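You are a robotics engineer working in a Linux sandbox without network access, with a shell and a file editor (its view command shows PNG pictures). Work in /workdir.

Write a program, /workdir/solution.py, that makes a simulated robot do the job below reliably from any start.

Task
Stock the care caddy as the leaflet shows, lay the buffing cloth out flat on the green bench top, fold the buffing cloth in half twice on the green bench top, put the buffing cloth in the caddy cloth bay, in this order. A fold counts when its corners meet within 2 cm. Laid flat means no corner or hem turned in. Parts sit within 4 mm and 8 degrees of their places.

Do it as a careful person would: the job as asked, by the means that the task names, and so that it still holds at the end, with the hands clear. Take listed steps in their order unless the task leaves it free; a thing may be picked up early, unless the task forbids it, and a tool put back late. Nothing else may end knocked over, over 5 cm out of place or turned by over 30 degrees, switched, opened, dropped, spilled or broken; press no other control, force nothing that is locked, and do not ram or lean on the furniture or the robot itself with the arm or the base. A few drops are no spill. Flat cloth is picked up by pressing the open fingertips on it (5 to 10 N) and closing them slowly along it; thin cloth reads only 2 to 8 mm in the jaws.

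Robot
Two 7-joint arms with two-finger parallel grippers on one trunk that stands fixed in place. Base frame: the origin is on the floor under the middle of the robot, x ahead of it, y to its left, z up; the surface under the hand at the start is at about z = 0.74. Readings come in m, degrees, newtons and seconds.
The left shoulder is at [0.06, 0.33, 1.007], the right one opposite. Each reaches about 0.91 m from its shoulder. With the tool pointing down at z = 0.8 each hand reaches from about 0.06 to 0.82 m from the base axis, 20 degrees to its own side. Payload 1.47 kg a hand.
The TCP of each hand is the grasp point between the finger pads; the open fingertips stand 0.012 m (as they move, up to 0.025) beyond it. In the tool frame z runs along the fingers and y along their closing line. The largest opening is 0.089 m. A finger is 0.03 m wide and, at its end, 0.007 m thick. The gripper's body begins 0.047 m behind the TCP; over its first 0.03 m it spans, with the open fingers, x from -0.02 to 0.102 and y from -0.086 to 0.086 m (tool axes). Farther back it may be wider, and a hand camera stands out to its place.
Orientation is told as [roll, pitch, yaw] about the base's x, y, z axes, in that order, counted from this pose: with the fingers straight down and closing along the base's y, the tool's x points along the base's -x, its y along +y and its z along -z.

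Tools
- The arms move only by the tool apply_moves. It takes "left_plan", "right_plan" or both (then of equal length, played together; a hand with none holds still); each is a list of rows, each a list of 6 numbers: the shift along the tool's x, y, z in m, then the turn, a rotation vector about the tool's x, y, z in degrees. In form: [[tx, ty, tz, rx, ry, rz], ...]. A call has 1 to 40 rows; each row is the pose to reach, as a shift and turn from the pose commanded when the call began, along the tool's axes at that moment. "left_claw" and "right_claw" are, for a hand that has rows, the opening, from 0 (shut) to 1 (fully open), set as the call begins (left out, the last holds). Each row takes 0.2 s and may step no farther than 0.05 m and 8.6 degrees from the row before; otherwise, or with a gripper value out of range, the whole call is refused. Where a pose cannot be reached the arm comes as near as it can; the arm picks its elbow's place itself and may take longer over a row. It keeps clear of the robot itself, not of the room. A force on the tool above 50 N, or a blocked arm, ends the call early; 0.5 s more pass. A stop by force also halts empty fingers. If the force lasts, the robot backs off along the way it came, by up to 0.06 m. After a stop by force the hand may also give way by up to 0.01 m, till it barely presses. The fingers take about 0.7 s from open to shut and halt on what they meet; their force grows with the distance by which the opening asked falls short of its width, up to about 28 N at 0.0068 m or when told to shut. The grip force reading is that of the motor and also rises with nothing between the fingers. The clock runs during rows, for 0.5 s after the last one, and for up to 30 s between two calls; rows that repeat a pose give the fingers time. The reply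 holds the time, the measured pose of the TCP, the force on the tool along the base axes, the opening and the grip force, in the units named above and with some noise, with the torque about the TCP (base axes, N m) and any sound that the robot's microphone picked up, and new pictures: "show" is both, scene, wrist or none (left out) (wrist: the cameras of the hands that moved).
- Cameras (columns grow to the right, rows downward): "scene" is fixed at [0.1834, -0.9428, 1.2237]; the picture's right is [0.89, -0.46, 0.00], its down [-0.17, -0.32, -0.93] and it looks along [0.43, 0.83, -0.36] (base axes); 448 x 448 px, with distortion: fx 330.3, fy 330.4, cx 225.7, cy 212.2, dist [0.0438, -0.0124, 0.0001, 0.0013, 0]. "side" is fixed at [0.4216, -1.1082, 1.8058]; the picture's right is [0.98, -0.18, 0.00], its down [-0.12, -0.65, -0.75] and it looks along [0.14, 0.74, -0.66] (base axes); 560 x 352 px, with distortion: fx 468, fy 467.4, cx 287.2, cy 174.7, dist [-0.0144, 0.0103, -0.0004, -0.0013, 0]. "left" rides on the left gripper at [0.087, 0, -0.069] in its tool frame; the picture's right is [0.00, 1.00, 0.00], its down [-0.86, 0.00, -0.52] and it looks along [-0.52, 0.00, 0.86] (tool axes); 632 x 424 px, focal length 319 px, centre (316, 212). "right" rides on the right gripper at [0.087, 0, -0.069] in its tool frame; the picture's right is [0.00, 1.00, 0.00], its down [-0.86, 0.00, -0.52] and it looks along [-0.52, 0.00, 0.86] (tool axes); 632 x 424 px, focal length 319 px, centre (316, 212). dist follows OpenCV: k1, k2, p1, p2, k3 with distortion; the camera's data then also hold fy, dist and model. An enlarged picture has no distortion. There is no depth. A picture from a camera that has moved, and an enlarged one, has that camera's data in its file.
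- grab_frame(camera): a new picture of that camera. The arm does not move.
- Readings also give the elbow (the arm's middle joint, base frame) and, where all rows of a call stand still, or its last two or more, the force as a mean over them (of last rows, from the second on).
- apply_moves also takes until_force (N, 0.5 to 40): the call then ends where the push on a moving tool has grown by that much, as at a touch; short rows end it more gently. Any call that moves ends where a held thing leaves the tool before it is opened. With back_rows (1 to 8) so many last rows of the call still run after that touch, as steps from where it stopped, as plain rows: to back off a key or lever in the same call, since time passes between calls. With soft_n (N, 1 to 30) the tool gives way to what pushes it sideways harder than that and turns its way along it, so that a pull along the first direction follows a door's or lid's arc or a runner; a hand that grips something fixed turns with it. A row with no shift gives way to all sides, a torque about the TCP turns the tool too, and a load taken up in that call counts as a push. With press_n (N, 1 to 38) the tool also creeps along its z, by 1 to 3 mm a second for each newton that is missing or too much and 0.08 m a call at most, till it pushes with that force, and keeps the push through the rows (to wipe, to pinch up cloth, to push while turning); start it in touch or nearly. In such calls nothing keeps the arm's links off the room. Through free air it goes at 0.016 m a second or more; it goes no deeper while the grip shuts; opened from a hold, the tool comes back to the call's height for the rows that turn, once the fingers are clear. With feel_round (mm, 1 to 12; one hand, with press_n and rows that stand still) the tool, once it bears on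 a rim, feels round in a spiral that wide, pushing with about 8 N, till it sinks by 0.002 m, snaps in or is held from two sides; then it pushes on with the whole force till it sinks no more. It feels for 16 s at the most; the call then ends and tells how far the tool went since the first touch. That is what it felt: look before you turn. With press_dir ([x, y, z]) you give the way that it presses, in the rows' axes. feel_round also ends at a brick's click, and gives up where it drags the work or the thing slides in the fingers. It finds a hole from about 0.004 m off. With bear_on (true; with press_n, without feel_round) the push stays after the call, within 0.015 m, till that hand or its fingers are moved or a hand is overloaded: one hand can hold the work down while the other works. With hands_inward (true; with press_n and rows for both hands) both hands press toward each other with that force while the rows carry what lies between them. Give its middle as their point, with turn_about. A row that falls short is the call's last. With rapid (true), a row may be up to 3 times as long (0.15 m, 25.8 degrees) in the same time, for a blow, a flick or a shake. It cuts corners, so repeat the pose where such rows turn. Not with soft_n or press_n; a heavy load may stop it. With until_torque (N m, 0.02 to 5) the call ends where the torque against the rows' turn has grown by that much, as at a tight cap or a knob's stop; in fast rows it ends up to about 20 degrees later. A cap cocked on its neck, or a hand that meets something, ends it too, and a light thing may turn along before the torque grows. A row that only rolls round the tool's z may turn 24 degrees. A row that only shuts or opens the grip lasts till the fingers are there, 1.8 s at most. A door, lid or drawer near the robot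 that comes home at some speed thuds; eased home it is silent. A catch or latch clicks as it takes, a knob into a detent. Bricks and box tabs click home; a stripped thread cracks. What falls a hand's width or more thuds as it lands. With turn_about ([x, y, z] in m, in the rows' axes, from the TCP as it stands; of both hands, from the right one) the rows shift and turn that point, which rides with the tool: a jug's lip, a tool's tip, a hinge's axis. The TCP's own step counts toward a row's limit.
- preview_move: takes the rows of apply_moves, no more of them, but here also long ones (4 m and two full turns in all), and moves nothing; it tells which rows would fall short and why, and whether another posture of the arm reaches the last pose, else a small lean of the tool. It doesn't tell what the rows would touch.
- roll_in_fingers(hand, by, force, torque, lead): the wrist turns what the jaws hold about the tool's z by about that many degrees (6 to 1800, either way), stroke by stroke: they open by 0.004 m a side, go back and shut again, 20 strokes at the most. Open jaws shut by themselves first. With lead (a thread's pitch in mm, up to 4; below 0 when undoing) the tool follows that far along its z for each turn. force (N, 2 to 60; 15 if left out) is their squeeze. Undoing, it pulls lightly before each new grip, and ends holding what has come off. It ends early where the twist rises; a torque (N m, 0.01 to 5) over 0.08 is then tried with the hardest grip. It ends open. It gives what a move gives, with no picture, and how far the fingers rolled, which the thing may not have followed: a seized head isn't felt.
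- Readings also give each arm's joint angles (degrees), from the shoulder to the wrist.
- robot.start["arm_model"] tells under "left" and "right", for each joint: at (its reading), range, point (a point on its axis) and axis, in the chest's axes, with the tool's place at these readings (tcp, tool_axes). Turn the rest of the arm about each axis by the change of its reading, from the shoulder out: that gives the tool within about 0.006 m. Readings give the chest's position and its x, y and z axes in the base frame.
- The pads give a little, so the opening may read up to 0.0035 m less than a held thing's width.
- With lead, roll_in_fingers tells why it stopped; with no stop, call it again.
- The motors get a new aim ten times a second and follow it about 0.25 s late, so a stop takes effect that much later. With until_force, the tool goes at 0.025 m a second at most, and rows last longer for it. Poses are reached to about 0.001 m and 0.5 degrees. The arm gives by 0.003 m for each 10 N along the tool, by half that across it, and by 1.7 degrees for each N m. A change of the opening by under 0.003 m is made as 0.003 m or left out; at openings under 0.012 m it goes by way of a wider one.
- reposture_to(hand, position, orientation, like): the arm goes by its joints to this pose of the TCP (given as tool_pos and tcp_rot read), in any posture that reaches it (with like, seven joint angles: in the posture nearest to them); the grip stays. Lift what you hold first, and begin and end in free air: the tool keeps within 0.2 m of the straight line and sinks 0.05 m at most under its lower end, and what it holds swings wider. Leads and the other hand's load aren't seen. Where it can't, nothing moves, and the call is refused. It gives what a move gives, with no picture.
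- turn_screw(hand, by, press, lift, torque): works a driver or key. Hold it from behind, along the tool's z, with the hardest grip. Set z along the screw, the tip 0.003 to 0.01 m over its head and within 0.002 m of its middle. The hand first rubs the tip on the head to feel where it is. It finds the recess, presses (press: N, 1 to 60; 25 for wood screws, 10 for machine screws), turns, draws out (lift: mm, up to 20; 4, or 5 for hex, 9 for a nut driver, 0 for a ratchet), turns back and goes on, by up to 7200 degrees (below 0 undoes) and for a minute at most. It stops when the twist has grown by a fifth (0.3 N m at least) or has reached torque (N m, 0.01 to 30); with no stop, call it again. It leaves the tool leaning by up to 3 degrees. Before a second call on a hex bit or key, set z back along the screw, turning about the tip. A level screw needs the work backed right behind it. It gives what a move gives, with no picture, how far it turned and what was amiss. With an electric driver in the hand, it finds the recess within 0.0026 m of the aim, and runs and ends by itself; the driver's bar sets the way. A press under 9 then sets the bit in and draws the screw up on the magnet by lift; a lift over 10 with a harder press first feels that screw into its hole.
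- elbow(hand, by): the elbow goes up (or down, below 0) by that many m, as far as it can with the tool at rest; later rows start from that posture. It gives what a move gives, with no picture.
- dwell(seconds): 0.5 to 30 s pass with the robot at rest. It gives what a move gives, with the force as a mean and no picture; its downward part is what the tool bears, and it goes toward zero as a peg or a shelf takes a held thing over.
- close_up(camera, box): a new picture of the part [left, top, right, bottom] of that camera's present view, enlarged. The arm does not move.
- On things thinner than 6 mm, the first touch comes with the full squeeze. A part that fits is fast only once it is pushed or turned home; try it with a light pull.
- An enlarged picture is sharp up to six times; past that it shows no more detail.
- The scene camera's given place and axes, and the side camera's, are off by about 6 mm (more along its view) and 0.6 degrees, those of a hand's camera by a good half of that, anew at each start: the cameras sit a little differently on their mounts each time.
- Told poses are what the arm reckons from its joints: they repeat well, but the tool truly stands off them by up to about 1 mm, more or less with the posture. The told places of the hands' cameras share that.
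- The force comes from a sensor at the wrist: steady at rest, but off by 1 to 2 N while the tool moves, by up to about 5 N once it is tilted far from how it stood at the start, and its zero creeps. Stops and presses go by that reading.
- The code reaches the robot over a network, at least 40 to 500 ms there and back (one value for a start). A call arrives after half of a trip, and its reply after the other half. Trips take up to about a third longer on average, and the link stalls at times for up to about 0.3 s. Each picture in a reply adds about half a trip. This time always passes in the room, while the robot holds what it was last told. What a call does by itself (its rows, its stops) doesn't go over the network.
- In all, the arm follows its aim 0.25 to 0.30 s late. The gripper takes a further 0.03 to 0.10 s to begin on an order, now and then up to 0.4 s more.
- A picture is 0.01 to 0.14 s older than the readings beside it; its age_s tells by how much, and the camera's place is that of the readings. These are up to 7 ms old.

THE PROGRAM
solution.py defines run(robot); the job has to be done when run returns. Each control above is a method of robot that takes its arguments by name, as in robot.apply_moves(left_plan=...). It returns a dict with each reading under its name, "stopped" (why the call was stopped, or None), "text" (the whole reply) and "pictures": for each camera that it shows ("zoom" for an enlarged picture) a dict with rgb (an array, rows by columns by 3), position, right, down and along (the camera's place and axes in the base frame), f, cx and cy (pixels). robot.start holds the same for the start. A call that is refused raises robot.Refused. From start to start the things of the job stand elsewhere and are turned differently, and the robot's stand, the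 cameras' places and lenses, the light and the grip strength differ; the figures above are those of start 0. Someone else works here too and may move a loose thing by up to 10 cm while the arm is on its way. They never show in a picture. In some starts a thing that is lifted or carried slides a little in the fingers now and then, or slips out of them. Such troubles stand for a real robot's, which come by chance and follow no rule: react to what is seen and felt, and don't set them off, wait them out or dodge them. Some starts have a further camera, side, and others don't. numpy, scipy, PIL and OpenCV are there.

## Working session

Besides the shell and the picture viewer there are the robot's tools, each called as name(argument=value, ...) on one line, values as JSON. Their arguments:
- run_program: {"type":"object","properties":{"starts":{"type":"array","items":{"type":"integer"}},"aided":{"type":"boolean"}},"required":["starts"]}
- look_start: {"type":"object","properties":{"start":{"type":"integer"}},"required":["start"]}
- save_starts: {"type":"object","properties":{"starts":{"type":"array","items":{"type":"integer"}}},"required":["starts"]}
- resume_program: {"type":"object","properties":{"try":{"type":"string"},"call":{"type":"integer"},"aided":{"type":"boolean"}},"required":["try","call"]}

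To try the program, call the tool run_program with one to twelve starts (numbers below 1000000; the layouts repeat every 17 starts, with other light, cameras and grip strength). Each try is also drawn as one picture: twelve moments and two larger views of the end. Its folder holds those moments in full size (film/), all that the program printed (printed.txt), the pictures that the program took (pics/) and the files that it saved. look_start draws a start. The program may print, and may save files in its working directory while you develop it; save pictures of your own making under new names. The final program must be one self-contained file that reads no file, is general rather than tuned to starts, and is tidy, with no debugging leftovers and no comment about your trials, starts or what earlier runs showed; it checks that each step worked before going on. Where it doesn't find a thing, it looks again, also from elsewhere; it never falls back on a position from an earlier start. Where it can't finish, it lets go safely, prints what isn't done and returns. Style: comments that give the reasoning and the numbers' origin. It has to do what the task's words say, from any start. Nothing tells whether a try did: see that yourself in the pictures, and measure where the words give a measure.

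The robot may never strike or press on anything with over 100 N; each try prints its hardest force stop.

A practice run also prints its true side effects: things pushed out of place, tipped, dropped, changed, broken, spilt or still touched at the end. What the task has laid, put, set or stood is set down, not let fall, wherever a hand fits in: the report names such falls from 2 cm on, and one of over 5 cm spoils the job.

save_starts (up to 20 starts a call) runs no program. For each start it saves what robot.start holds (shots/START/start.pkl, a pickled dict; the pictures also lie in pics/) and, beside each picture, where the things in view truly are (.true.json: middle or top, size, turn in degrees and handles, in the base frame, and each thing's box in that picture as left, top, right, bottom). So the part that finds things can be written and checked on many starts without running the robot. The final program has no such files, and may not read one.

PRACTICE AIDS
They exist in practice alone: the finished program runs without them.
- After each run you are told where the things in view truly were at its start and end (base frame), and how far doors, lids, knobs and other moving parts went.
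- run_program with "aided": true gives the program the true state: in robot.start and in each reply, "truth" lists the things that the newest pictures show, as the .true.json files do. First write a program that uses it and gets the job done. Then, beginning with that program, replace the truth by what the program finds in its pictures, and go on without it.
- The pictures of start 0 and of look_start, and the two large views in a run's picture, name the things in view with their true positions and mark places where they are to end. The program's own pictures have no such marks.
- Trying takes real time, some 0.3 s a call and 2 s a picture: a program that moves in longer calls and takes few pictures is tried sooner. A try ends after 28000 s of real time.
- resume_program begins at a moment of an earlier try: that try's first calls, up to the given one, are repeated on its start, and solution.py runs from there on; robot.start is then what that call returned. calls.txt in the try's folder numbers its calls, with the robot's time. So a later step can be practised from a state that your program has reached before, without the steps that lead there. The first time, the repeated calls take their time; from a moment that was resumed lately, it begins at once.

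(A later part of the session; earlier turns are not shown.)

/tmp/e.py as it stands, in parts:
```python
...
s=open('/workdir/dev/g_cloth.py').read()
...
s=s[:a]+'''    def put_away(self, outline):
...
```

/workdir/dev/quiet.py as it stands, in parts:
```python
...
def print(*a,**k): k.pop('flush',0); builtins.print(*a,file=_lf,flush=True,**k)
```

View /workdir/v/a.png

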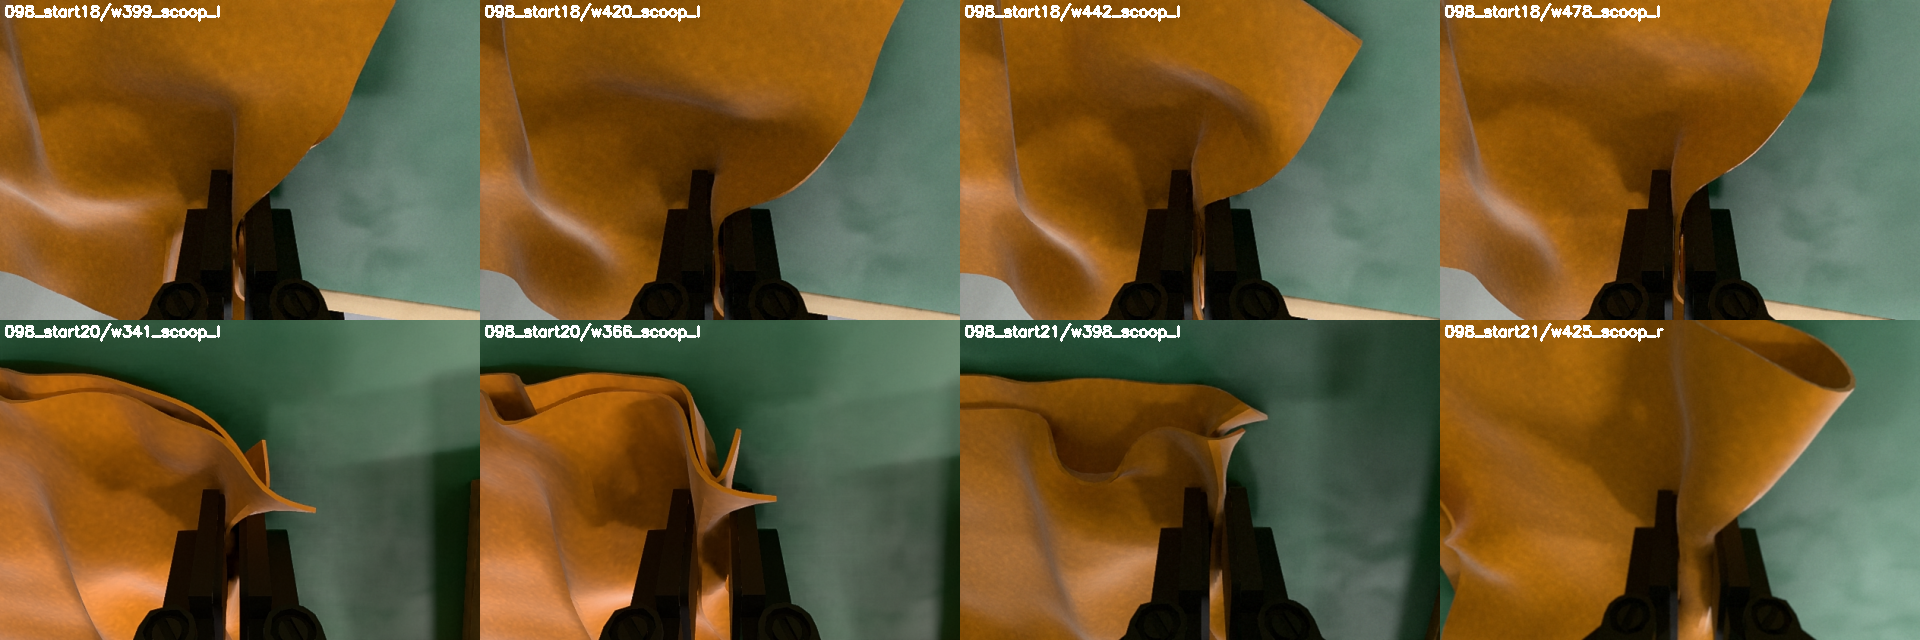

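```bash
cd /workdir; for r in 094 095 096 097; do echo == $r; cut -c1-250 runs/${r}_start2/log.txt; done
```

```text
== 094
f2 06:13:31
#4 t=386 LOOK folds=1 open=0.50 whole=True sides [146, 296, 147, 299] stray 10 mid [636, 163] truth [[720, 25, 741], [718, 28, 751], [691, 312, 753], [693, 315, 743]] 0.51 0.754 apart 11
{'tries': [(0, 0, 0.03, 0.004, 7), (1, 0, 0.03, 0.006, 7)]}
0 [[687, 120, 822], [693, 109, 824], [693, 311, 753], [696, 314, 744]] 220 [([637.0, 135.0, 807.0], 0.0036)]
[[664, 246, 772], [687, 250, 772], [694, 317, 752], [697, 319, 744]]
[[673, 310, 762], [688, 319, 745], [695, 317, 749], [697, 319, 743]]
[[672, 310, 764], [689, 319, 743], [697, 317, 745], [697, 319, 741]]
#37 t=430 LOOK folds=2 open=0.25 whole=True sides [146, 146, 148, 149] stray 7 mid [624, 250] truth [[673, 310, 761], [689, 319, 743], [696, 318, 746], [697, 319, 741]] 0.25 0.773 apart 33
rt 57 45.700000000000045 06:14:28
== 095
f2 06:14:50
#4 t=386 LOOK folds=1 open=0.50 whole=True sides [146, 296, 147, 299] stray 9 mid [636, 163] truth [[720, 25, 741], [718, 28, 751], [691, 312, 753], [693, 315, 743]] 0.51 0.754 apart 11
{'tries': [(0, 0, 0.04, 0.005, 7), (1, 0, 0.04, 0.0035, 7)]}
0 [[685, 125, 811], [695, 118, 829], [692, 308, 753], [694, 311, 744]] 211 [([637.0, 135.0, 808.0], 0.004)]
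[[672, 258, 760], [684, 252, 779], [690, 318, 752], [694, 320, 744]]
[[675, 327, 753], [686, 325, 741], [692, 319, 748], [694, 320, 742]]
[[676, 327, 750], [688, 325, 741], [693, 318, 748], [695, 319, 741]]
#37 t=430 LOOK folds=2 open=0.26 whole=True sides [147, 148, 149, 153] stray 11 mid [626, 253] truth [[677, 327, 748], [688, 325, 741], [692, 319, 747], [694, 320, 741]] 0.26 0.76 apart 20
rt 60 46.10000000000002 06:15:50
== 096
tries 06:16:25
#4 t=386 LOOK folds=1 open=0.50 whole=True sides [146, 297, 147, 299] stray 9 mid [636, 163] truth [[720, 25, 741], [718, 28, 751], [691, 312, 753], [693, 315, 743]] 0.51 0.754 apart 11
{'tries': [(0, 0, 0.03, 0.004, 7), (1, 0, 0.03, 0.006, 7)]}
share [-0.8, -1.3, -0.8, 0.3, -0.4] [0.0029]
(0, 0, 0.03, 0.004, 7) 0.0029 0.0029 [[687, 33, 756], [702, 48, 774], [691, 311, 753], [693, 314, 744]]
share [-0.7, -1.2, -1.2, -0.9, 2.5] [0.0072]
(1, 0, 0.03, 0.006, 7) 0.0072 0.0019 [[708, 3, 742], [716, 12, 753], [691, 289, 761], [692, 292, 757]]
#47 t=447 LOOK folds=1 open=0.49 whole=True sides [147, 294, 148, 291] stray 9 mid [638, 145] truth [[708, 3, 742], [716, 12, 753], [692, 292, 752], [694, 295, 743]] 0.49 0.761 apart 16
rt 85 63.5 06:17:49
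== 097
tries 06:18:13
#4 t=386 LOOK folds=1 open=0.50 whole=True sides [146, 297, 147, 299] stray 9 mid [636, 163] truth [[720, 25, 741], [718, 28, 751], [691, 312, 753], [693, 315, 743]] 0.51 0.754 apart 11
{'tries': [(0, 0, 0.04, 0.005, 7), (1, 0, 0.04, 0.0035, 7)]}
share [-1.0, -1.2, -1.0, -0.9, -0.4, 0.6] [0.0103]
(0, 0, 0.04, 0.005, 7) 0.0103 0.0103 [[694, 43, 776], [702, 51, 776], [691, 312, 753], [693, 315, 743]]
share [-0.9, -0.9, -1.4, -1.0, -0.5, -0.6] [0.0089]
(1, 0, 0.04, 0.0035, 7) 0.0089 0.006 [[721, 21, 743], [723, 31, 753], [677, 283, 796], [671, 297, 778]]
#49 t=451 LOOK folds=1 open=0.48 whole=True sides [146, 287, 149, 286] stray 9 mid [638, 158] truth [[721, 21, 743], [723, 31, 753], [685, 309, 752], [682, 312, 741]] 0.49 0.757 apart 14
rt 82 67.20000000000005 06:19:34
```

```bash
cd /workdir; N=220 TOP=1 python3 dev/story.py 098/19:0:340 098/22:0:330 098/29:0:300; grep -h "drawn\|shut\| trail " runs/098_start19/log.txt runs/098_start22/log.txt | cut -c1-170
```

```text
53
#113 t=195 trail [461, 144, 742] [0]
#119 t=207 shut l[494, 163, 752] yaw122 ln0 sw-29 F[0.1, 0.3, 3.2] w6.5
#123 t=216 drawn l[497, 334, 755] yaw170 ln0 sw-31 F[-0.1, -1.3, 3.4] w4.9 [211] [607, 158]
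#132 t=232 trail [394, 155, 742] [0]
#137 t=242 shut l[415, 185, 744] yaw146 ln0 sw-36 F[0.2, -0.1, 3.1] w8.1
#143 t=254 drawn l[498, 333, 756] yaw170 ln0 sw-38 F[-0.1, -0.5, 0.3] w4.3 [297] [959, 298]
#152 t=269 trail [426, 45, 742] [0]
#158 t=280 shut l[431, 82, 742] yaw175 ln0 sw-42 F[-0.4, -0.4, 2.6] w2.7
#163 t=292 drawn l[498, 334, 755] yaw170 ln0 sw-29 F[-0.3, -0.5, 0.0] w2.7 [237] [334, 221]
#172 t=308 trail [432, 107, 742] [0]
#177 t=318 shut l[454, 135, 748] yaw144 ln0 sw-37 F[-0.3, -0.6, 2.2] w6.7
#182 t=329 drawn l[498, 334, 754] yaw170 ln0 sw-34 F[-0.3, -0.8, 1.1] w6.5 [192] [172, 175] [921, 151]
#191 t=349 trail [417, 156, 742] [0]
#196 t=361 shut l[432, 189, 742] yaw154 ln0 sw-42 F[-0.2, 0.2, 2.6] w2.4
#200 t=370 drawn l[498, 334, 755] yaw170 ln0 sw-42 F[-0.3, -0.4, 0.0] w2.4 [217]
#208 t=384 trail [454, 121, 742] [0]
#214 t=395 shut l[466, 155, 749] yaw161 ln1 sw-42 F[-0.1, 0.1, 3.7] w5.9
#218 t=405 drawn l[497, 334, 755] yaw170 ln0 sw-36 F[-0.3, -0.4, 1.6] w3.5 [177]
#226 t=418 trail [556, 157, 742] [0]
#231 t=428 shut l[543, 193, 743] yaw200 ln0 sw-53 F[-0.3, -0.6, 2.5] w3.2
#235 t=438 drawn l[498, 334, 755] yaw170 ln0 sw-39 F[-0.3, -0.3, 0.0] w3.2 [256] [369, 232] [932, 257] [826, 202]
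#243 t=456 trail [393, 99, 742] [0]
#249 t=468 shut l[400, 137, 743] yaw170 ln0 sw-41 F[-0.5, -0.2, 2.8] w1.9
#253 t=477 drawn l[498, 335, 755] yaw170 ln0 sw-31 F[-0.2, -0.8, -0.2] w1.9 [280] [947, 223]
#261 t=490 trail [437, 61, 742] [0]
#266 t=500 shut l[439, 98, 743] yaw172 ln0 sw-52 F[-0.1, -0.6, 2.6] w2.4
#270 t=509 drawn l[497, 333, 756] yaw170 ln0 sw-40 F[-0.3, -0.4, -0.1] w2.4 [229]
#278 t=522 trail [426, 117, 742] [0]
#283 t=536 shut l[452, 142, 744] yaw137 ln0 sw-45 F[0.8, 0.5, 2.6] w3.2
#287 t=546 drawn l[498, 334, 756] yaw170 ln0 sw-46 F[-0.1, -0.5, 0.2] w2.7 [244] [975, 246]
#304 t=580 shut r[560, 121, 742] yaw275 ln0 sw-1 F[0.3, 0.3, 2.6] w10.5 l[494, 338, 743] yaw291 ln0 sw-43 F[-0.2, -0.2, 2.8] w3.2
#335 t=650 shut r[407, 68, 746] yaw170 ln10 sw1 F[0.5, 0.2, 2.9] w3.2 l[585, 145, 744] yaw207 ln10 sw20 F[-0.2, -0.4, 2.8] w2.4
#462 t=872 shut r[617, -3, 744] yaw282 ln10 sw-5 F[-0.8, 0.1, 7.4] w2.7 l[514, 218, 742] yaw120 ln0 sw-41 F[0.0, -0.3, 6.3] w2.7
#126 t=183 trail [419, 146, 742] [0]
#132 t=195 shut l[454, 166, 749] yaw123 ln0 sw-40 F[0.3, 0.6, 2.8] w6.6
#136 t=205 drawn l[462, 382, 755] yaw170 ln0 sw-39 F[-0.2, -0.1, 0.4] w3.1 [226] [253, 220]
#144 t=216 trail [384, 169, 742] [0]
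#149 t=230 shut l[413, 195, 743] yaw129 ln0 sw-46 F[0.1, 0.0, 2.4] w3.1
#153 t=240 drawn l[463, 382, 754] yaw170 ln0 sw-46 F[-0.4, -0.4, -0.3] w3.1 [243] [583, 244] [956, 139] [891, 90]
#161 t=251 trail [396, 146, 742] [0]
#167 t=266 shut l[417, 179, 746] yaw147 ln0 sw-40 F[-0.2, -0.5, 2.2] w3.5
#171 t=277 drawn l[464, 381, 754] yaw170 ln0 sw-32 F[-0.3, 0.2, 0.2] w2.3 [233] [384, 233] [403, 203]
#180 t=290 trail [381, 163, 742] [0]
#186 t=305 shut l[397, 199, 745] yaw158 ln0 sw-38 F[0.4, 0.2, 2.6] w3.5
#191 t=317 drawn l[464, 382, 755] yaw170 ln0 sw-29 F[0.0, -0.1, -0.5] w3.1 [297] [573, 262] [921, 299]
#208 t=359 shut r[559, 153, 743] yaw218 ln0 sw-44 F[-0.7, -0.4, 2.3] w3.1 l[359, 181, 742] yaw303 ln1 sw-69 F[0.1, 0.3, 2.7] w2.0
#230 t=393 trail [406, 128, 742] [0]
#235 t=407 shut l[444, 130, 743] yaw94 ln0 sw-26 F[-0.5, -0.2, 2.5] w2.3
#243 t=421 drawn l[464, 382, 756] yaw170 ln0 sw-45 F[-0.2, -0.3, -0.5] w2.3 [292] [598, 211] [908, 294]
#252 t=434 trail [413, 92, 742] [0]
#258 t=448 shut l[411, 131, 742] yaw185 ln0 sw-56 F[-0.3, -0.3, 2.5] w2.7
#263 t=460 drawn l[464, 381, 756] yaw170 ln0 sw-33 F[0.0, -0.3, -0.4] w2.7 [256] [192, 192]
#272 t=473 trail [441, 125, 742] [0]
#277 t=484 shut l[442, 161, 746] yaw182 ln0 sw-57 F[-0.5, 0.2, 2.7] w4.3
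#282 t=495 drawn l[463, 382, 756] yaw170 ln0 sw-40 F[-0.7, -0.2, 2.0] w4.7 [220] [278, 221]
#291 t=508 trail [339, 198, 742] [0]
#296 t=517 shut l[375, 216, 745] yaw119 ln0 sw-44 F[-0.2, -0.2, 2.9] w10.1
#301 t=528 drawn l[463, 383, 756] yaw170 ln0 sw-49 F[0.1, -0.2, 0.1] w3.9 [252] [612, 253] [812, 245]
#318 t=553 shut r[407, 168, 744] yaw257 ln0 sw-2 F[0.3, -0.8, 2.8] w6.6 l[528, 381, 748] yaw240 ln0 sw-33 F[1.0, -0.4, 3.4] w2.7
#338 t=598 shut r[461, 122, 742] yaw283 ln0 sw-2 F[0.6, 0.0, 2.5] w2.7 l[401, 359, 744] yaw295 ln0 sw-27 F[0.6, 0.4, 2.7] w2.7
#359 t=646 shut r[391, 98, 743] yaw268 ln0 sw-3 F[-0.2, 0.4, 7.7] w3.5 l[392, 366, 743] yaw270 ln0 sw-37 F[-0.2, -1.0, 6.8] w3.9
#416 t=752 shut r[466, 112, 742] yaw256 ln0 sw4 F[1.4, -0.2, 6.0] w2.7 l[512, 365, 742] yaw252 ln0 sw-33 F[0.1, -1.4, 6.0] w3.1
```

```bash
cd /workdir; for s in 21 25 31 33 24 32 29; do echo == $s; grep -n -B8 -A4 -m1 'With the cloth\|Error' runs/098_start$s/log.txt | cut -c1-230; done
```

```text
== 21
91-#444 t=743 shut l[552, -171, 751] yaw226 ln0 sw-14 F[0.8, 0.3, 1.7] w4.6
92-#445 t=749 trailed l[461, 332, 757] yaw170 ln0 sw-5 F[0.1, 0.5, 0.4] w4.2
93-#448 t=753 LOOK folds=None open=0.25 whole=False bay=0 neat=0 sides [230, 232, 155, 65] stray 93 mid [465, 244] truth [[434, 246, 743], [474, 181, 741], [455, 146, 741], [434, 257, 742]] 0.29 0.782 apart 
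94-#448 t=753 drawn l[461, 332, 757] yaw170 ln0 sw-5 F[0.0, 0.3, 0.2] w4.2 [184] [674, 146] [554, 186]
95-   BOXED left
96-   BOXED left
97-   BOXED left
98-   WHY ['left'] [array([ 466.,  316., 1037.])] [array([ 35., -10., -28., 113.,  -4.,  76.,  -2.]), array([ 44.,  27.,  25.,  54., -29.,  92.,  62.])] (np.float64(0.13), np.float64(-0.005))
99:With the cloth: there is no clear way for the left arm.
100-   BOXED left
101-   BOXED left
102-   BOXED left
103-   WHY ['left'] [array([ 460.,  302., 1075.])] [array([ 40., -12., -29., 108.,  -6.,  83.,   2.]), array([ 44.,  27.,  25.,  54., -29.,  92.,  62.])] (np.float64(0.11), np.float64(-0.011))
== 25
28-CLOTH 104
29-#107 t=167 LOOK folds=None open=0.21 whole=True bay=0 neat=0 sides [155, 188, 140, 188] stray 56 mid [549, 294] truth [[487, 279, 741], [520, 200, 741], [488, 265, 787], [623, 382, 742]] 0.22 0.81 apart 
30-#108 t=171 trail [623, 382, 742] [0]
31-#115 t=186 shut l[592, 359, 742] yaw308 ln0 sw-18 F[0.0, 0.5, 2.6] w2.4
32-#116 t=194 trailed l[498, 381, 755] yaw170 ln0 sw-7 F[0.4, 0.4, -0.6] w2.4
33-#119 t=198 LOOK folds=None open=0.51 whole=False bay=0 neat=0 sides [307, 169, 226, 227] stray 83 mid [477, 232] truth [[575, 165, 741], [459, 77, 741], [479, 268, 741], [494, 364, 746]] 0.54 0.789 apart 
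34-#119 t=198 drawn l[498, 381, 755] yaw170 ln0 sw-7 F[0.2, 0.6, -0.2] w2.4 [306] [956, 307]
35-   WHY ['left'] [array([468., 389., 925.])] [array([ 25.,  -1., -31., 129.,  -1.,  51., -16.]), array([ 46.,  28.,  34.,  59., -44.,  89.,  74.])] (np.float64(0.08), np.float64(-0.008))
36:With the cloth: there is no clear way for the left arm.
37-   WHY ['left'] [array([468., 389., 925.])] [array([ 25.,  -1., -31., 129.,  -1.,  51., -16.]), array([ 46.,  28.,  34.,  59., -44.,  89.,  74.])] (np.float64(0.08), np.float64(-0.008))
38-With the cloth: there is no clear way for the left arm.
39-   WHY ['left'] [array([468., 389., 925.])] [array([ 25.,  -1., -31., 129.,  -1.,  51., -16.]), array([ 46.,  28.,  34.,  59., -44.,  89.,  74.])] (np.float64(0.08), np.float64(-0.008))
40-With the cloth: there is no clear way for the left arm.
== 31
31-#115 t=215 shut l[640, 149, 752] yaw113 ln0 sw-36 F[0.0, 0.0, 3.6] w6.7
32-#116 t=221 trailed l[604, 333, 757] yaw170 ln0 sw-38 F[-0.3, -0.7, 5.7] w5.7
33-#119 t=225 LOOK folds=None open=0.17 whole=False bay=0 neat=0 sides [81, 163, 102, 175] stray 25 mid [559, 243] truth [[529, 328, 758], [630, 280, 759], [616, 190, 741], [499, 176, 746]] 0.26 0.78 apart 
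34-#119 t=225 drawn l[604, 334, 757] yaw170 ln0 sw-38 F[-0.2, -1.1, 5.9] w5.7 [190] [431, 191] [907, 190]
35-   BOXED left
36-   BOXED left
37-   BOXED left
38-   WHY ['left'] [array([ 466.,  299., 1054.])] [array([ 40.,  -9., -31., 108.,  -4.,  81.,   0.]), array([ 36.,  29.,  32.,  58., -42.,  82.,  63.])] (np.float64(0.09), np.float64(-0.022))
39:With the cloth: there is no clear way for the left arm.
40-   BOXED left
41-   BOXED left
42-   BOXED left
43-   WHY ['left'] [array([ 455.,  296., 1070.])] [array([ 41., -11., -30., 106.,  -4.,  85.,   3.]), array([ 32.,  25.,  34.,  64., -39.,  75.,  63.])] (np.float64(0.1), np.float64(-0.028))
== 33
31-#116 t=177 shut l[647, 262, 744] yaw130 ln1 sw-35 F[0.5, -0.3, 3.2] w9.6
32-#117 t=184 trailed l[598, 334, 754] yaw170 ln0 sw-35 F[-0.1, -0.3, 0.1] w7.5
33-#121 t=190 LOOK folds=None open=0.23 whole=False bay=0 neat=0 sides [179, 107, 189, 130] stray 47 mid [613, 210] truth [[588, 115, 741], [644, 138, 778], [600, 290, 758], [542, 130, 741]] 0.26 0.778 apart 
34-#121 t=190 drawn l[597, 334, 754] yaw170 ln0 sw-35 F[0.1, -0.1, 0.0] w7.5 [218] [958, 210]
35-   BOXED left
36-   BOXED left
37-   BOXED left
38-   WHY ['left'] [array([ 466.,  299., 1055.])] [array([ 40.,  -9., -31., 108.,  -4.,  81.,   0.]), array([ 88.,  34., -56.,  61.,   8.,  74.,  42.])] (np.float64(0.09), np.float64(-0.023))
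39:With the cloth: there is no clear way for the left arm.
40-   BOXED left
41-   BOXED left
42-   BOXED left
43-   WHY ['left'] [array([ 460.,  290., 1074.])] [array([ 44., -11., -33., 106.,  -4.,  85.,   4.]), array([ 92.,  29., -57.,  67.,   8.,  67.,  41.])] (np.float64(0.07), np.float64(-0.027))
== 24
96-#472 t=840 wipe [374, 363, -152] [413, 159, -158]
97-#492 t=872 LOOK folds=None open=0.92 whole=True bay=0 neat=0 sides [303, 238, 293, 304] stray 10 mid [433, 237] truth [[539, 65, 741], [353, 115, 747], [298, 397, 741], [590, 350, 741]] 0.91 0.762 apart 
98-#492 t=872 wipe [350, 268, -170]
99-   BOXED right
100-   ARMS 0.014 [[87.0, 50.0, -127.0, 133.0, 38.0, 84.0, -57.0], [10.0, 41.0, 75.0, 97.0, -44.0, 69.0, -6.0]]
101-   ! 508 right hand out of reach, approached as far as the arm can: row 6 (row 6: the arm would meet the other arm; short by 0.01 m and 0.0 degrees)
102-   ARMS 0.013 [[87.0, 50.0, -127.0, 133.0, 38.0, 84.0, -57.0], [10.0, 41.0, 75.0, 97.0, -44.0, 69.0, -6.0]]
103-   ! 509 right hand out of reach, approached as far as the arm can: row 1 (row 1: the arm would meet the other arm; short by 0.021 m and 8.0 degrees)
104:With the cloth: the right hand did not get to [0.4 0.2 1.2].
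105-   ARMS 0.013 [[87.0, 50.0, -127.0, 133.0, 38.0, 84.0, -57.0], [10.0, 41.0, 75.0, 97.0, -44.0, 69.0, -6.0]]
106-   ! 510 right hand out of reach, approached as far as the arm can: row 1 (row 1: the arm would meet the other arm; short by 0.021 m and 8.0 degrees)
107-With the cloth: the right hand did not get to [0.4 0.2 1.2].
108-   ARMS 0.013 [[87.0, 50.0, -127.0, 133.0, 38.0, 84.0, -57.0], [10.0, 41.0, 75.0, 97.0, -44.0, 69.0, -6.0]]
== 32
50-    if not self.lay_out(outline):
51-           ~~~~~~~~~~~~^^^^^^^^^
52-  File "solution.py", line 2368, in lay_out
53-    for askew, course in itertools.product((0, 45), self.courses(way)):
54-                                                    ~~~~~~~~~~~~^^^^^
55-  File "solution.py", line 2328, in courses
56-    return [(self.front - 0.05, self.near + 0.25)] * (self.front > 0.27 and self.variant("comb", 1)) + courses
57-           ~~~~~~~~~~~~~~~~~~~~~~~~~~~~~~~~~~~~~~~~^~~~~~~~~~~~~~~~~~~~~~~~~~~~~~~~~~~~~~~~~~~~~~~~~
58:TypeError: can't multiply sequence by non-int of type 'numpy.bool'
59-
60-rt 314 242.7 []
== 29
28-     seat brush [0.6 0.3 0. ] 0.76 0.87
29-CLOTH 120
30-#123 t=197 LOOK folds=None open=0.20 whole=True bay=0 neat=0 sides [133, 168, 73, 228] stray 22 mid [557, 386] truth [[506, 347, 741], [600, 295, 741], [508, 337, 797], [563, 488, 741]] 0.19 0.807 apart 
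31-#124 t=201 trail [566, 269, 742] [0]
32-#130 t=216 shut l[567, 309, 750] yaw180 ln0 sw-55 F[-0.1, -0.1, 2.7] w6.4
33-#131 t=222 trailed l[464, 534, 757] yaw170 ln1 sw-36 F[1.0, -0.9, 4.1] w6.7
34-   ARMS 0.043 [[40.0, 39.0, -68.0, 128.0, 52.0, 49.0, -73.0], [44.0, 19.0, 15.0, 69.0, -15.0, 78.0, 36.0]]
35-   ! 132 stopped in row 15 (left hand): the arm was blocked (arm near the other arm); the commanded pose is now the measured one
36:With the cloth: the right hand did not get to [0.4 0.2 1.2].
37-#139 t=234 LOOK folds=None open=0.26 whole=True bay=0 neat=0 sides [178, 173, 162, 112] stray 31 mid [439, 482] truth [[400, 504, 761], [492, 475, 749], [488, 390, 741], [370, 423, 741]] 0.25 0.785 apart 
38-#140 t=239 trail [470, 379, 742] [0]
39-#145 t=248 shut l[472, 417, 743] yaw175 ln0 sw-44 F[1.1, -0.2, 2.7] w2.9
40-#146 t=254 trailed l[463, 533, 755] yaw170 ln0 sw-40 F[0.3, -0.2, -0.1] w2.9
```

View /workdir/v/a.png

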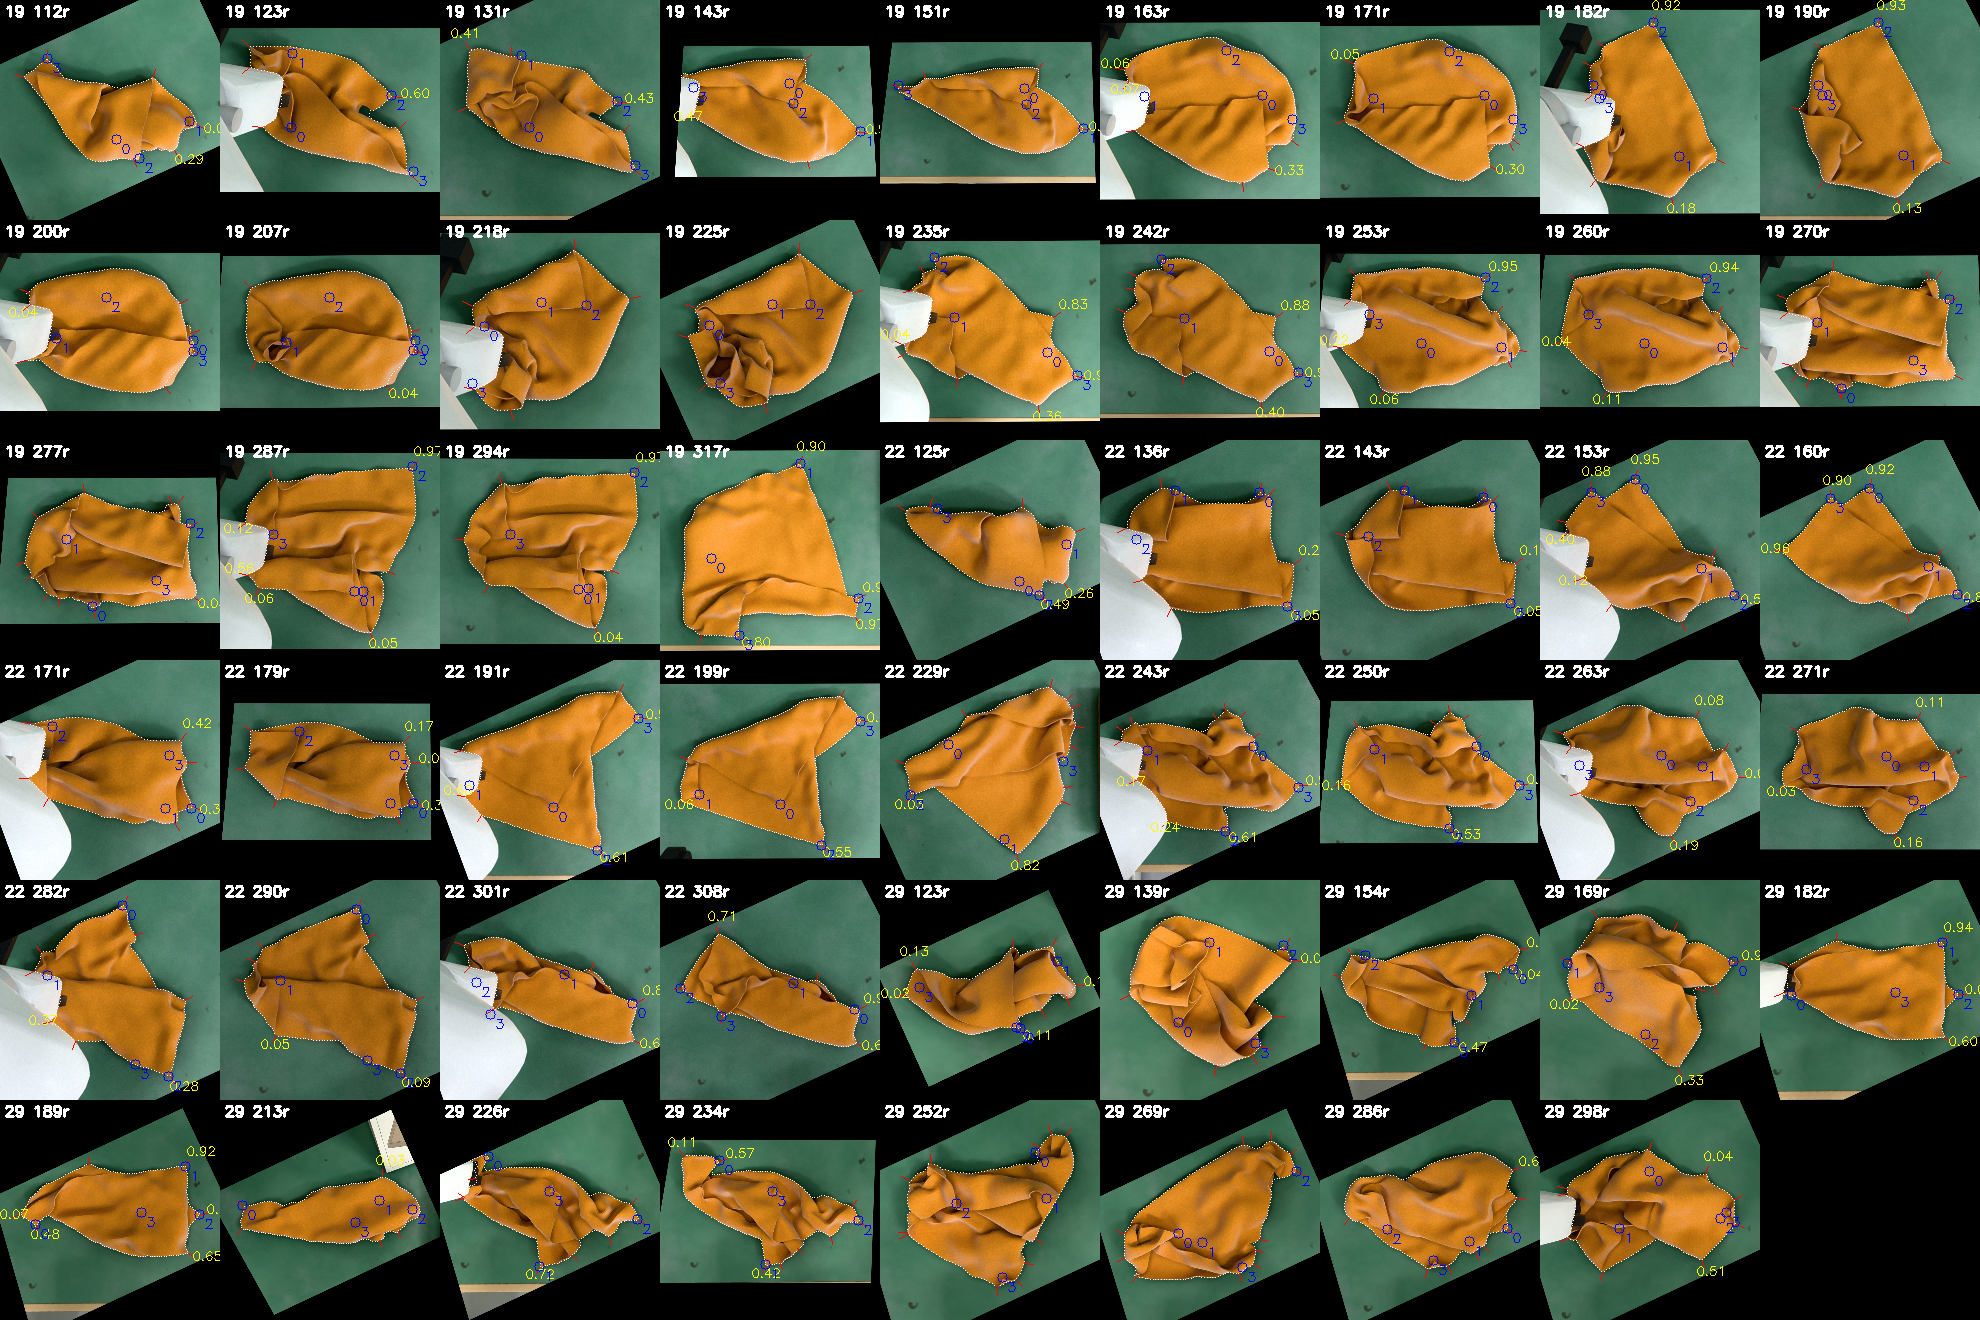

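```bash
cd /workdir; python3 - <<'EOF'
import sys,glob,re
for run in ('083','048'):
  for d in sorted(glob.glob(f'/workdir/runs/{run}_*'),key=lambda s:int(s.split('start')[1])):
    out=[]
    for l in open(d+'/log.txt'):
        if 'LOOK' in l:
            m=re.search(r'folds=(\w+) open=([\d.]+)',l); out.append(('F'+m[1]+':' if m[1]!='None' else '')+m[2].lstrip('0')) if m else 0
        elif ' chose ' in l: out.append('L')
        elif ' wipe ' in l: out.append('W%d'%l.count('['))
        elif ' fold ' in l: out.append('fold')
        elif ' away ' in l: out.append('away')
        elif ' trail ' in l: out.append('T')
        elif 'With the cloth' in l: out.append('!!')
        elif l.startswith('rt'): out.append(l.strip())
    print(d.split('/')[-1],' '.join(out)[:330])
EOF
grep -n "def " dev/old_g_cloth.txt | tr '\n' ' '; grep -n -A48 "def draw_out\|def trail" dev/old_g_cloth.txt | head -90
```

```text
083_start17 .26 L .24 L .24 T .35 L .44 L .83 W2 .85 W1 .92 W2 .94 W2 .93 W1 .87 L .36 T .57 L .66 L .85 W2 .97 W1 .99 W1 .99 W1 .99 L .81 W2 rt 1416 903.9 []
083_start18 .21 L .37 L .67 L .85 W2 .99 W1 .99 L .86 W2 .95 W1 .94 W1 .94 L .86 W2 1.00 fold F1:.50 F1:.50 F2:.31 W1 F2:.28 W1 F2:.28 L .27 L .34 L .31 L rt 1424 928.3 []
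083_start19 .24 L .63 L .84 W2 .96 W1 .99 fold F1:.51 F2:.25 away F2:.23 rt 611 483.1 []
083_start20 .23 L .23 L .46 L .58 L .56 L .80 W2 .88 W1 .98 fold F1:.51 F2:.25 !! F2:.25 away F2:.23 T .35 L .45 L .39 L .44 T .45 L .52 L .38 L .80 W2 rt 1600 968.2 []
083_start21 .24 L .23 L .26 T .41 L .30 L .30 T .37 L .28 L .37 T .42 L .59 L .79 W2 .95 W2 .96 W1 .97 W1 .97 L .86 W2 .96 W2 .98 fold F1:.51 rt 1451 914.1 []
083_start22 .21 L .22 L .40 L .38 L .64 L .84 W1 .91 W1 .93 W2 .89 L .90 W2 .99 fold F1:.49 F2:.31 W1 F2:.31 W1 F2:.31 L .53 L .40 L .59 L .51 L .40 T rt 1550 926.4 []
083_start23 .21 L .25 L .57 L .71 L .81 W2 .86 W1 .83 W1 .79 L !! !! .86 W2 .92 W2 .95 W1 .96 W1 .96 L .81 W2 .90 W1 .90 W1 .88 L .86 W2 rt 1301 969.1 []
083_start24 .24 L .27 L .31 L .57 L .81 W1 .94 W2 .94 W1 .95 W2 .96 W1 .97 W1 .97 L .78 W2 .88 W1 .88 W1 .86 L .85 W2 .98 fold F1:.51 F2:.26 away F2:.24 rt 1502 950.9 []
083_start25 .21 L .24 L .48 L .45 L .50 T .35 L .23 L .28 T .33 L .36 L .68 L .43 L .34 T .36 L .30 L .28 T .20 L .21 L .21 T .33 L rt 2096 1122.0 []
083_start26 .22 L .42 L .47 L .39 L .47 T .48 L .40 L .57 L .51 L .55 T .54 L .63 L .82 W2 .91 W1 1.03 W1 1.03 W1 1.03 L .91 W2 1.00 fold F1:.50 rt 1571 969.3 []
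083_start27 .19 L .21 L .43 L .31 L .38 T .27 L .36 L .26 L .32 T .30 L .26 L .25 T .38 L .41 L .36 T .39 L .32 L .29 T .20 L .45 L rt 2021 1079.5 []
083_start28 .27 L .25 L .36 L .27 L .22 T .46 L .65 L .82 W2 .91 W2 .96 W1 .98 fold F1:.49 F2:.25 away F2:.24 rt 1299 871.1 []
048_start0 .26 L .23 L .36 L .55 L .64 L .85 W2 .97 W2 .98 W1 .99 fold F1:.52 fold F1:.51 fold F2:.26 away F2:.19 T .22 T .29 L .25 L .23 T .36 L .33 L .30 T rt 1785 1216.1 []
048_start1 .21 L .26 L .25 T .46 L .29 L .41 T .30 L !! !! .62 L .58 L .58 T .34 L .30 L .76 W1 .71 L .81 W2 .85 W2 .88 W2 .88 W1 rt 1462 1095.0 []
048_start2 .24 L .68 L .89 W2 .99 fold F1:.51 fold F2:.25 away F2:.19 T .20 T .29 T .32 L .46 L .28 L .36 T .35 L .76 W1 .87 W2 .98 W1 .98 L .85 W2 .98 W2 rt 1453 991.9 []
048_start3 .22 L .24 L .25 T .27 L .31 L .28 T .34 L .55 L .56 L .71 L .80 W1 .91 W2 .92 W1 .98 fold F1:.48 fold F1:.48 W1 F1:.48 fold F2:.25 away F2:.12 T .19 L rt 1662 1139.7 []
048_start4 .24 L .35 L .28 L .33 T .41 L .53 L .81 W2 .96 W2 .94 W1 .95 L .86 W2 .99 fold F1:.48 W1 F1:.48 W1 F1:.50 fold F2:.26 away F2:.18 T .25 T .28 L .42 L rt 1649 1124.7 []
048_start5 .21 L .26 L .50 L .50 L .85 W2 .99 W2 .99 fold F1:.50 fold F2:.25 away F2:.17 T .20 T .23 T .24 T .38 L .64 L .43 L .72 L .72 W2 .85 W2 .91 W1 rt 1501 1076.0 []
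048_start6 .21 L .23 L .42 L .48 L .48 L .73 W1 .67 L .83 W2 .88 W1 .94 W2 .95 W2 .97 W1 .99 W1 .98 L .32 L .81 W2 .87 W1 .86 W1 .77 L .83 W2 rt 1395 1090.0 []
048_start7 .24 L .43 L .84 W2 .90 W1 .88 W1 .88 L .83 W2 .87 W2 .89 W1 .87 L .84 W2 .98 fold F1:.49 fold F2:.25 away F2:.14 T .22 T .20 T .32 L .52 L .43 L rt 1600 1187.8 []
048_start10 .19 L .22 L .42 L .35 L .66 L .68 L .43 L .34 T .32 L .43 L .75 W2 .86 W1 .90 W1 .90 W2 .89 L .88 W2 .97 W1 .98 fold F1:.48 fold F2:.32 W1 rt 1433 1055.7 []
048_start12 .20 T .30 L .62 L .59 L .89 W1 .98 fold F1:.49 fold F1:.50 fold F1:.49 fold F1:.49 fold F1:.49 fold F1:.47 W1 F1:.49 W1 F1:.49 fold F2:.25 away F2:.13 T .24 T .35 L .29 L .27 T rt 1697 1128.7 []
048_start13 .18 L .19 L .55 L .84 W1 .89 W1 .91 W1 .99 fold F1:.50 fold F1:.50 fold F1:.49 fold F1:.48 fold F1:.48 fold F1:.48 fold F1:.47 W1 F1:.49 fold F1:.48 fold F1:.48 fold F1:.48 fold F1:.48 fold F1:.48 fold rt 1119 868.0 []
048_start15 .20 L .23 L .26 L .36 L .36 L .67 L .53 L .86 W2 1.00 W1 1.01 L .77 W2 .90 W2 .91 L .90 W2 1.00 fold F1:.47 fold F2:.27 away F2:.15 T .17 T .27 T rt 1481 994.3 []
6:def fingertips(point, rot): 27:    def __init__(self, bench): 37:    def choose_place(self): 47:    def viewpoint(self, spot): 59:    def outline(self, view, z): 66:    def look(self): 89:    def neat(outline, folds): 100:    def reach(self, hand, point, yaw, opening, partner, least): 115:    def routes(self, hand, points, closing, turned=0.0, openings=(BITE, 0.02), partner=None, least=0, turning=(1, 3)): 131:    def clear(self, pose, opening): 138:    def plan(self, routes): 148:    def press_on(self, paths, joints, bite=BITE, press=PRESS): 153:        def bring(order): 171:    def slide(self, ways, openings, press): 180:    def shut(self, press=PRESS): 196:    def held(self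, hands=None): 199:    def carry(self, paths, step=0.02): 214:    def unroll(self, paths): 221:    def lift_off(self): 233:    def set_down(self): 245:    def fingertip(self, hand): 250:    def pairs(self, outline): 268:    def lay_points(self, pinches, way, back, travel): 282:    def lay_plan(self, outline, tips, askew, *course): 302:    def lay_out(self, outline): 322:    def stretch_and_lay(self, paths): 327:        def widened(by): 330:        def possible(paths): 345:    def wipe(self, outline): 374:    def trail(self, outline): 402:    def fold_first(self, outline): 429:    def fold_again(self, outline): 450:    def put_away(self, outline): 481:    def edge_plan(self, edge, inward, taken, points, turned, last_opening): 494:    def scoop(self, plan, inward, taken, thickest): 518:    def in_bay(self, outline): 524:    def stow(self): 374:    def trail(self, outline):
375-        """With one hand, lift the cloth by a corner and trail it across its place. Once it
376-        lies drawn out between two corners, the other two are somewhere at its widest."""
377-        self.bench.park("right")
378-        tips = sorted(outline.tips(), key=lambda t: -np.linalg.norm(t.point - outline.centre) - 0.05 * t.merit)
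379-        places = [tip.point for tip in tips] + [outline.centre]
380-        along, across = np.linalg.svd(outline.points - outline.centre[:2], full_matrices=False)[2] @ (outline.points - outline.centre[:2]).T
381-        if np.ptp(along) > 1.05 * SIDE:
382-            places.insert(0, at(outline.points[np.argmax(np.abs(across) - 0.3 * np.abs(along))], outline.z))
383-        ends = [self.middle + (0, side * 0.13, 0) for side in (-1, 1)]
384-        for place, closing in itertools.product(places, (90, 0, 45, 135)):
385-            point = outline.bite(place, closing, self.BITE)
386-            for hand, (start, end) in zip(HANDS, (ends, ends[::-1])) if point is not None else ():
387-                point[2] = self.bench.caddy.height(point)
388-                stages = [point, at(point, BENCH + 0.2), at(start, BENCH + 0.33), at(end, BENCH + 0.016),
389-                          at(end + 0.04 * unit(end - start), BENCH + 0.012)]
390-                plan = self.plan({hand: self.routes(hand, stages, closing, wrap(90 - closing, 180))})
391-                if plan is not None:
392-                    self.debug("trail", [], point)
393-                    self.press_on(*plan, press=self.LIGHT)
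394-                    if self.shut(press=self.LIGHT):
395-                        self.spot, self.spent, self.wiped = self.middle, [], []
396-                        self.carry({hand: plan[0][hand][2:-1]}, step=0.03)
397-                        self.unroll(plan[0])
398-                    return
399-        raise Failed("no hand can get at the cloth")
400-
401-    # -- folding and putting away -------------------------------------------------------
402-    def fold_first(self, outline):
403-        """Both hands pinch up a middle line at its ends. The halves fall together, and are trailed
404-        onto the bench to make a strip that lies across in front of the robot."""
405-        middles = outline.middles()
406-        # The arms only go together with the left hand 15 to 135 degrees from straight ahead of the right.
407-        lines = sorted((sorted(middles[i::2], key=lambda p: -p @ heading(75)) for i in (0, 1)), key=lambda e: e[1][1] - e[0][1])
408-        for way, farther, (left, right) in itertools.product((heading(180), heading(0)), (0.02, -0.02, 0.06), lines):
409-            line, half = bearing(left - right), np.linalg.norm(left - right) / 2 - 0.016
410-            target = self.middle + (farther, 0, 0)
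411-            routes = {}
412-            for hand, side in zip(HANDS, (1, -1)):
413-                point = at((left + right) / 2 + side * half * heading(line), BENCH)
414-                end = target + (0, side * (half - 0.002), 0) + (SIDE / 4 - self.BITE / 2) * way
415-                points = [point, point + 0.12 * UP, end + (SIDE / 2 + 0.01) * (UP - way),
416-                          end - 0.04 * way + 0.028 * UP, end + 0.01 * UP, end + 0.012 * way + 0.01 * UP]
417-                routes[hand] = self.routes(hand, points, line + 90, 90 - line)
418-            plan = self.plan(routes)
419-            if plan is not None:
420-                self.debug("fold", [], np.array([line, bearing(way), farther * 1e3]) / 1e3)
421-                self.press_on(*plan)
422-                if self.shut():
```

```bash
cd /workdir; for r in $(ls runs | awk -F_ '$1>=49 && $1<=93 && $1!=83'); do f=runs/$r/log.txt; [ -f $f ] || continue; echo "$r $(head -1 $f | cut -c1-12) $(grep -m1 '^{' $f | cut -c1-120) :: $(grep LOOK $f | sed -E 's/.*open=([0-9.]+).*\]\] [0-9.]+ ([0-9.]+)( apart )?(.*)/\1,\2,\4/' | tr '\n' ' ')"; done
```

```text
049_start2 away 02:40:0  :: 0.25,0.76, 0.24,0.771, 
050_start2 away 02:43:1 {'taken': 0.022, 'press': 8} :: 0.25,0.76, 0.27,0.779, 
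051_start2 away 02:44:5 {'taken': 0.065, 'press': 10} :: 0.25,0.76, 0.24,0.774, 
052_start2 away 02:47:1 {'taken': 0.06, 'press': 10, 'flip': 0} :: 0.25,0.76, 0.21,0.777, 
053_start2 away 02:49:1 {'taken': 0.072, 'press': 10, 'flip': 0, 'gap': -0.012} :: 0.25,0.76, 0.23,0.778, 
054_start2 rest 02:59:1  :: 0.99,0.752, 0.51,0.752, 0.32,0.774, 0.32,0.771, 
055_start2 rest 03:03:4  :: 0.51,0.752, 0.25,0.769, 0.24,0.765, 
056_start2 two 03:06:40  :: 0.51,0.752,7 0.27,0.761,39 0.15,0.792,26 
057_start2 two 03:09:29  :: 0.51,0.752,7 0.24,0.793,223 
058_start2 fold2 03:14: {} :: #4 t=352 LOOK folds=1 open=0.51 whole=True sides [149, 292, 149, 297] stray 8 mid [593, 165] 
059_start2 fold2 03:14: {} :: 0.51,0.752,7 0.31,0.774,193 
060_start2 fold2 03:16: {'take2': (0.028, 0.036), 'tilt': 2} :: 0.51,0.752,7 0.26,0.76,9 
061_start2 away 03:21:2 {} :: 0.26,0.76,9 0.25,0.775,21 
062_start2 iron 03:26:2 {'strokes': ((0.03, 0.03), (-0.03, 0.03))} :: 0.25,0.775,21 0.25,0.77,15 0.24,0.769,16 
063_start2 away 03:28:0 {'lean': 48, 'least': 0.02, 'op': 0.035, 'short': 0.012, 'taken': 0.045} :: 0.26,0.76,9 0.24,0.783,32 
064_start2 away2 03:35: {'side': 180} :: 0.26,0.76,9 0.24,0.772,12 
065_start2 away2 03:37: {'side': 225, 'plain': 1, 'taken': 0.042, 'held': 0.035, 'on': 0.01} :: 0.26,0.76,9 0.23,0.776,24 
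066_start2 away2 03:40: {'side': 180, 'plain': 1, 'taken': 0.03, 'held': 0.025} :: 0.26,0.76,9 
067_start2 tries 03:41: {'tries': [(0, 0.045, 0.028, 30, 2), (0, -0.045, 0.028, -30, 2), (0, 0, 0.022, 0, 2), (1, 0.045, 0.035, 30, 2), (1, -0.0 :: 0.51,0.752,7 0.49,0.761,22 
068_start5 rest 03:56:3  :: 0.99,0.752, 0.50,0.757,6 0.25,0.756,14 0.25,0.779,47 
069_start5 away 04:02:2 {'taken3': 0.04, 'how': 'lean'} :: 0.25,0.756,14 0.33,0.793,168 
070_start5 away 04:04:0 {'taken3': 0.045} :: 0.25,0.756,14 0.24,0.777,58 
071_start5 corner 04:07 {'taken': 0.045, 'at': (0, 2, 4)} :: 0.25,0.756,14 0.25,0.771,25 
072_start2 corner 04:09 {'taken': 0.045, 'at': (0, 2, 4)} :: 0.26,0.76,9 0.24,0.817,106 
073_start2 corner2 04:1 {'taken': 0.06, 'beside': -0.02, 'at': (0, 2), 'more': 0.015} :: 0.26,0.76,9 0.39,0.803,197 
074_start2 corner2 04:1 {'taken': 0.045, 'h': 0.005, 'at': (0, 2), 'more': 0.008} :: 0.26,0.76,9 0.23,0.815,109 
075_start2 spine2 04:17 {'taken3': 0.02, 'least': 0.0018, 'at': (0, 2, 4)} :: 0.26,0.76,9 0.21,0.786,27 
076_start5 spine2 04:18 {'taken3': 0.02, 'least': 0.0018, 'at': (0, 2, 4)} :: 0.25,0.756,14 0.17,0.831,169 
077_start2 comb 04:21:5 {'taken': 0.055, 'at': (2, 3, 4)} :: 0.26,0.76,9 0.26,0.763,12 
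078_start5 comb 04:24:3 {'taken': 0.055, 'at': (2, 3, 4)} :: 0.25,0.756,14 
079_start2 comb 04:25:1 {'taken': 0.055, 'at': (2, 3, 4)} :: 0.26,0.76,9 0.22,0.769,15 
080_start5 comb 04:27:0 {'taken': 0.055, 'at': (2, 3, 4), 'side': 'A'} :: 0.25,0.756,14 0.21,0.776,12 
081_start2 away 04:32:5 {'n': 2} :: 0.26,0.76,9 0.23,0.768,14 
082_start5 away 04:34:4 {'n': 2} :: 0.25,0.756,14 0.22,0.774,30 
084_start2 tries 05:23: {'tries': [(0, 0, 0.07, 0.078, 2, 8), (1, 0, 0.055, 0.063, 3, 8), (0, 0, 0.19, 0.085, 0, 10)]} :: 0.51,0.752,7 0.40,0.769,27 
085_start2 mid2 05:28:5 {'comb': 0} :: 0.51,0.752,7 0.28,0.775,72 
086_start24 omega 05:49: {'axis': 1} :: 0.26,0.758,11 0.17,0.803,82 
087_start2 f1 05:59:33 {'pics': 1} :: 0.99,0.752, 0.51,0.757,66 0.51,0.762,27 
088_start2 f1 06:01:29 {'pics': 1, 'scoop': 1} :: 0.99,0.752, 0.50,0.758,17 0.50,0.754,11 
089_start2 f2 06:05:32 {'taken': 0.045} :: 0.50,0.754,11 0.26,0.776,28 
090_start2 f2 06:06:50 {'taken': 0.06} :: 0.50,0.754,11 0.25,0.774,64 
091_start2 f2 06:09:07 {'taken': 0.045, 'along': -0.035} :: 0.50,0.754,11 0.26,0.776,35 
092_start2 f2 06:10:25 {'taken': 0.037, 'along': -0.035} :: 0.50,0.754,11 0.26,0.775,25 
093_start2 f2 06:11:39 {'taken': 0.04, 'along': 0.03, 'end': -1} :: 0.50,0.754,11 0.26,0.763,25 
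```

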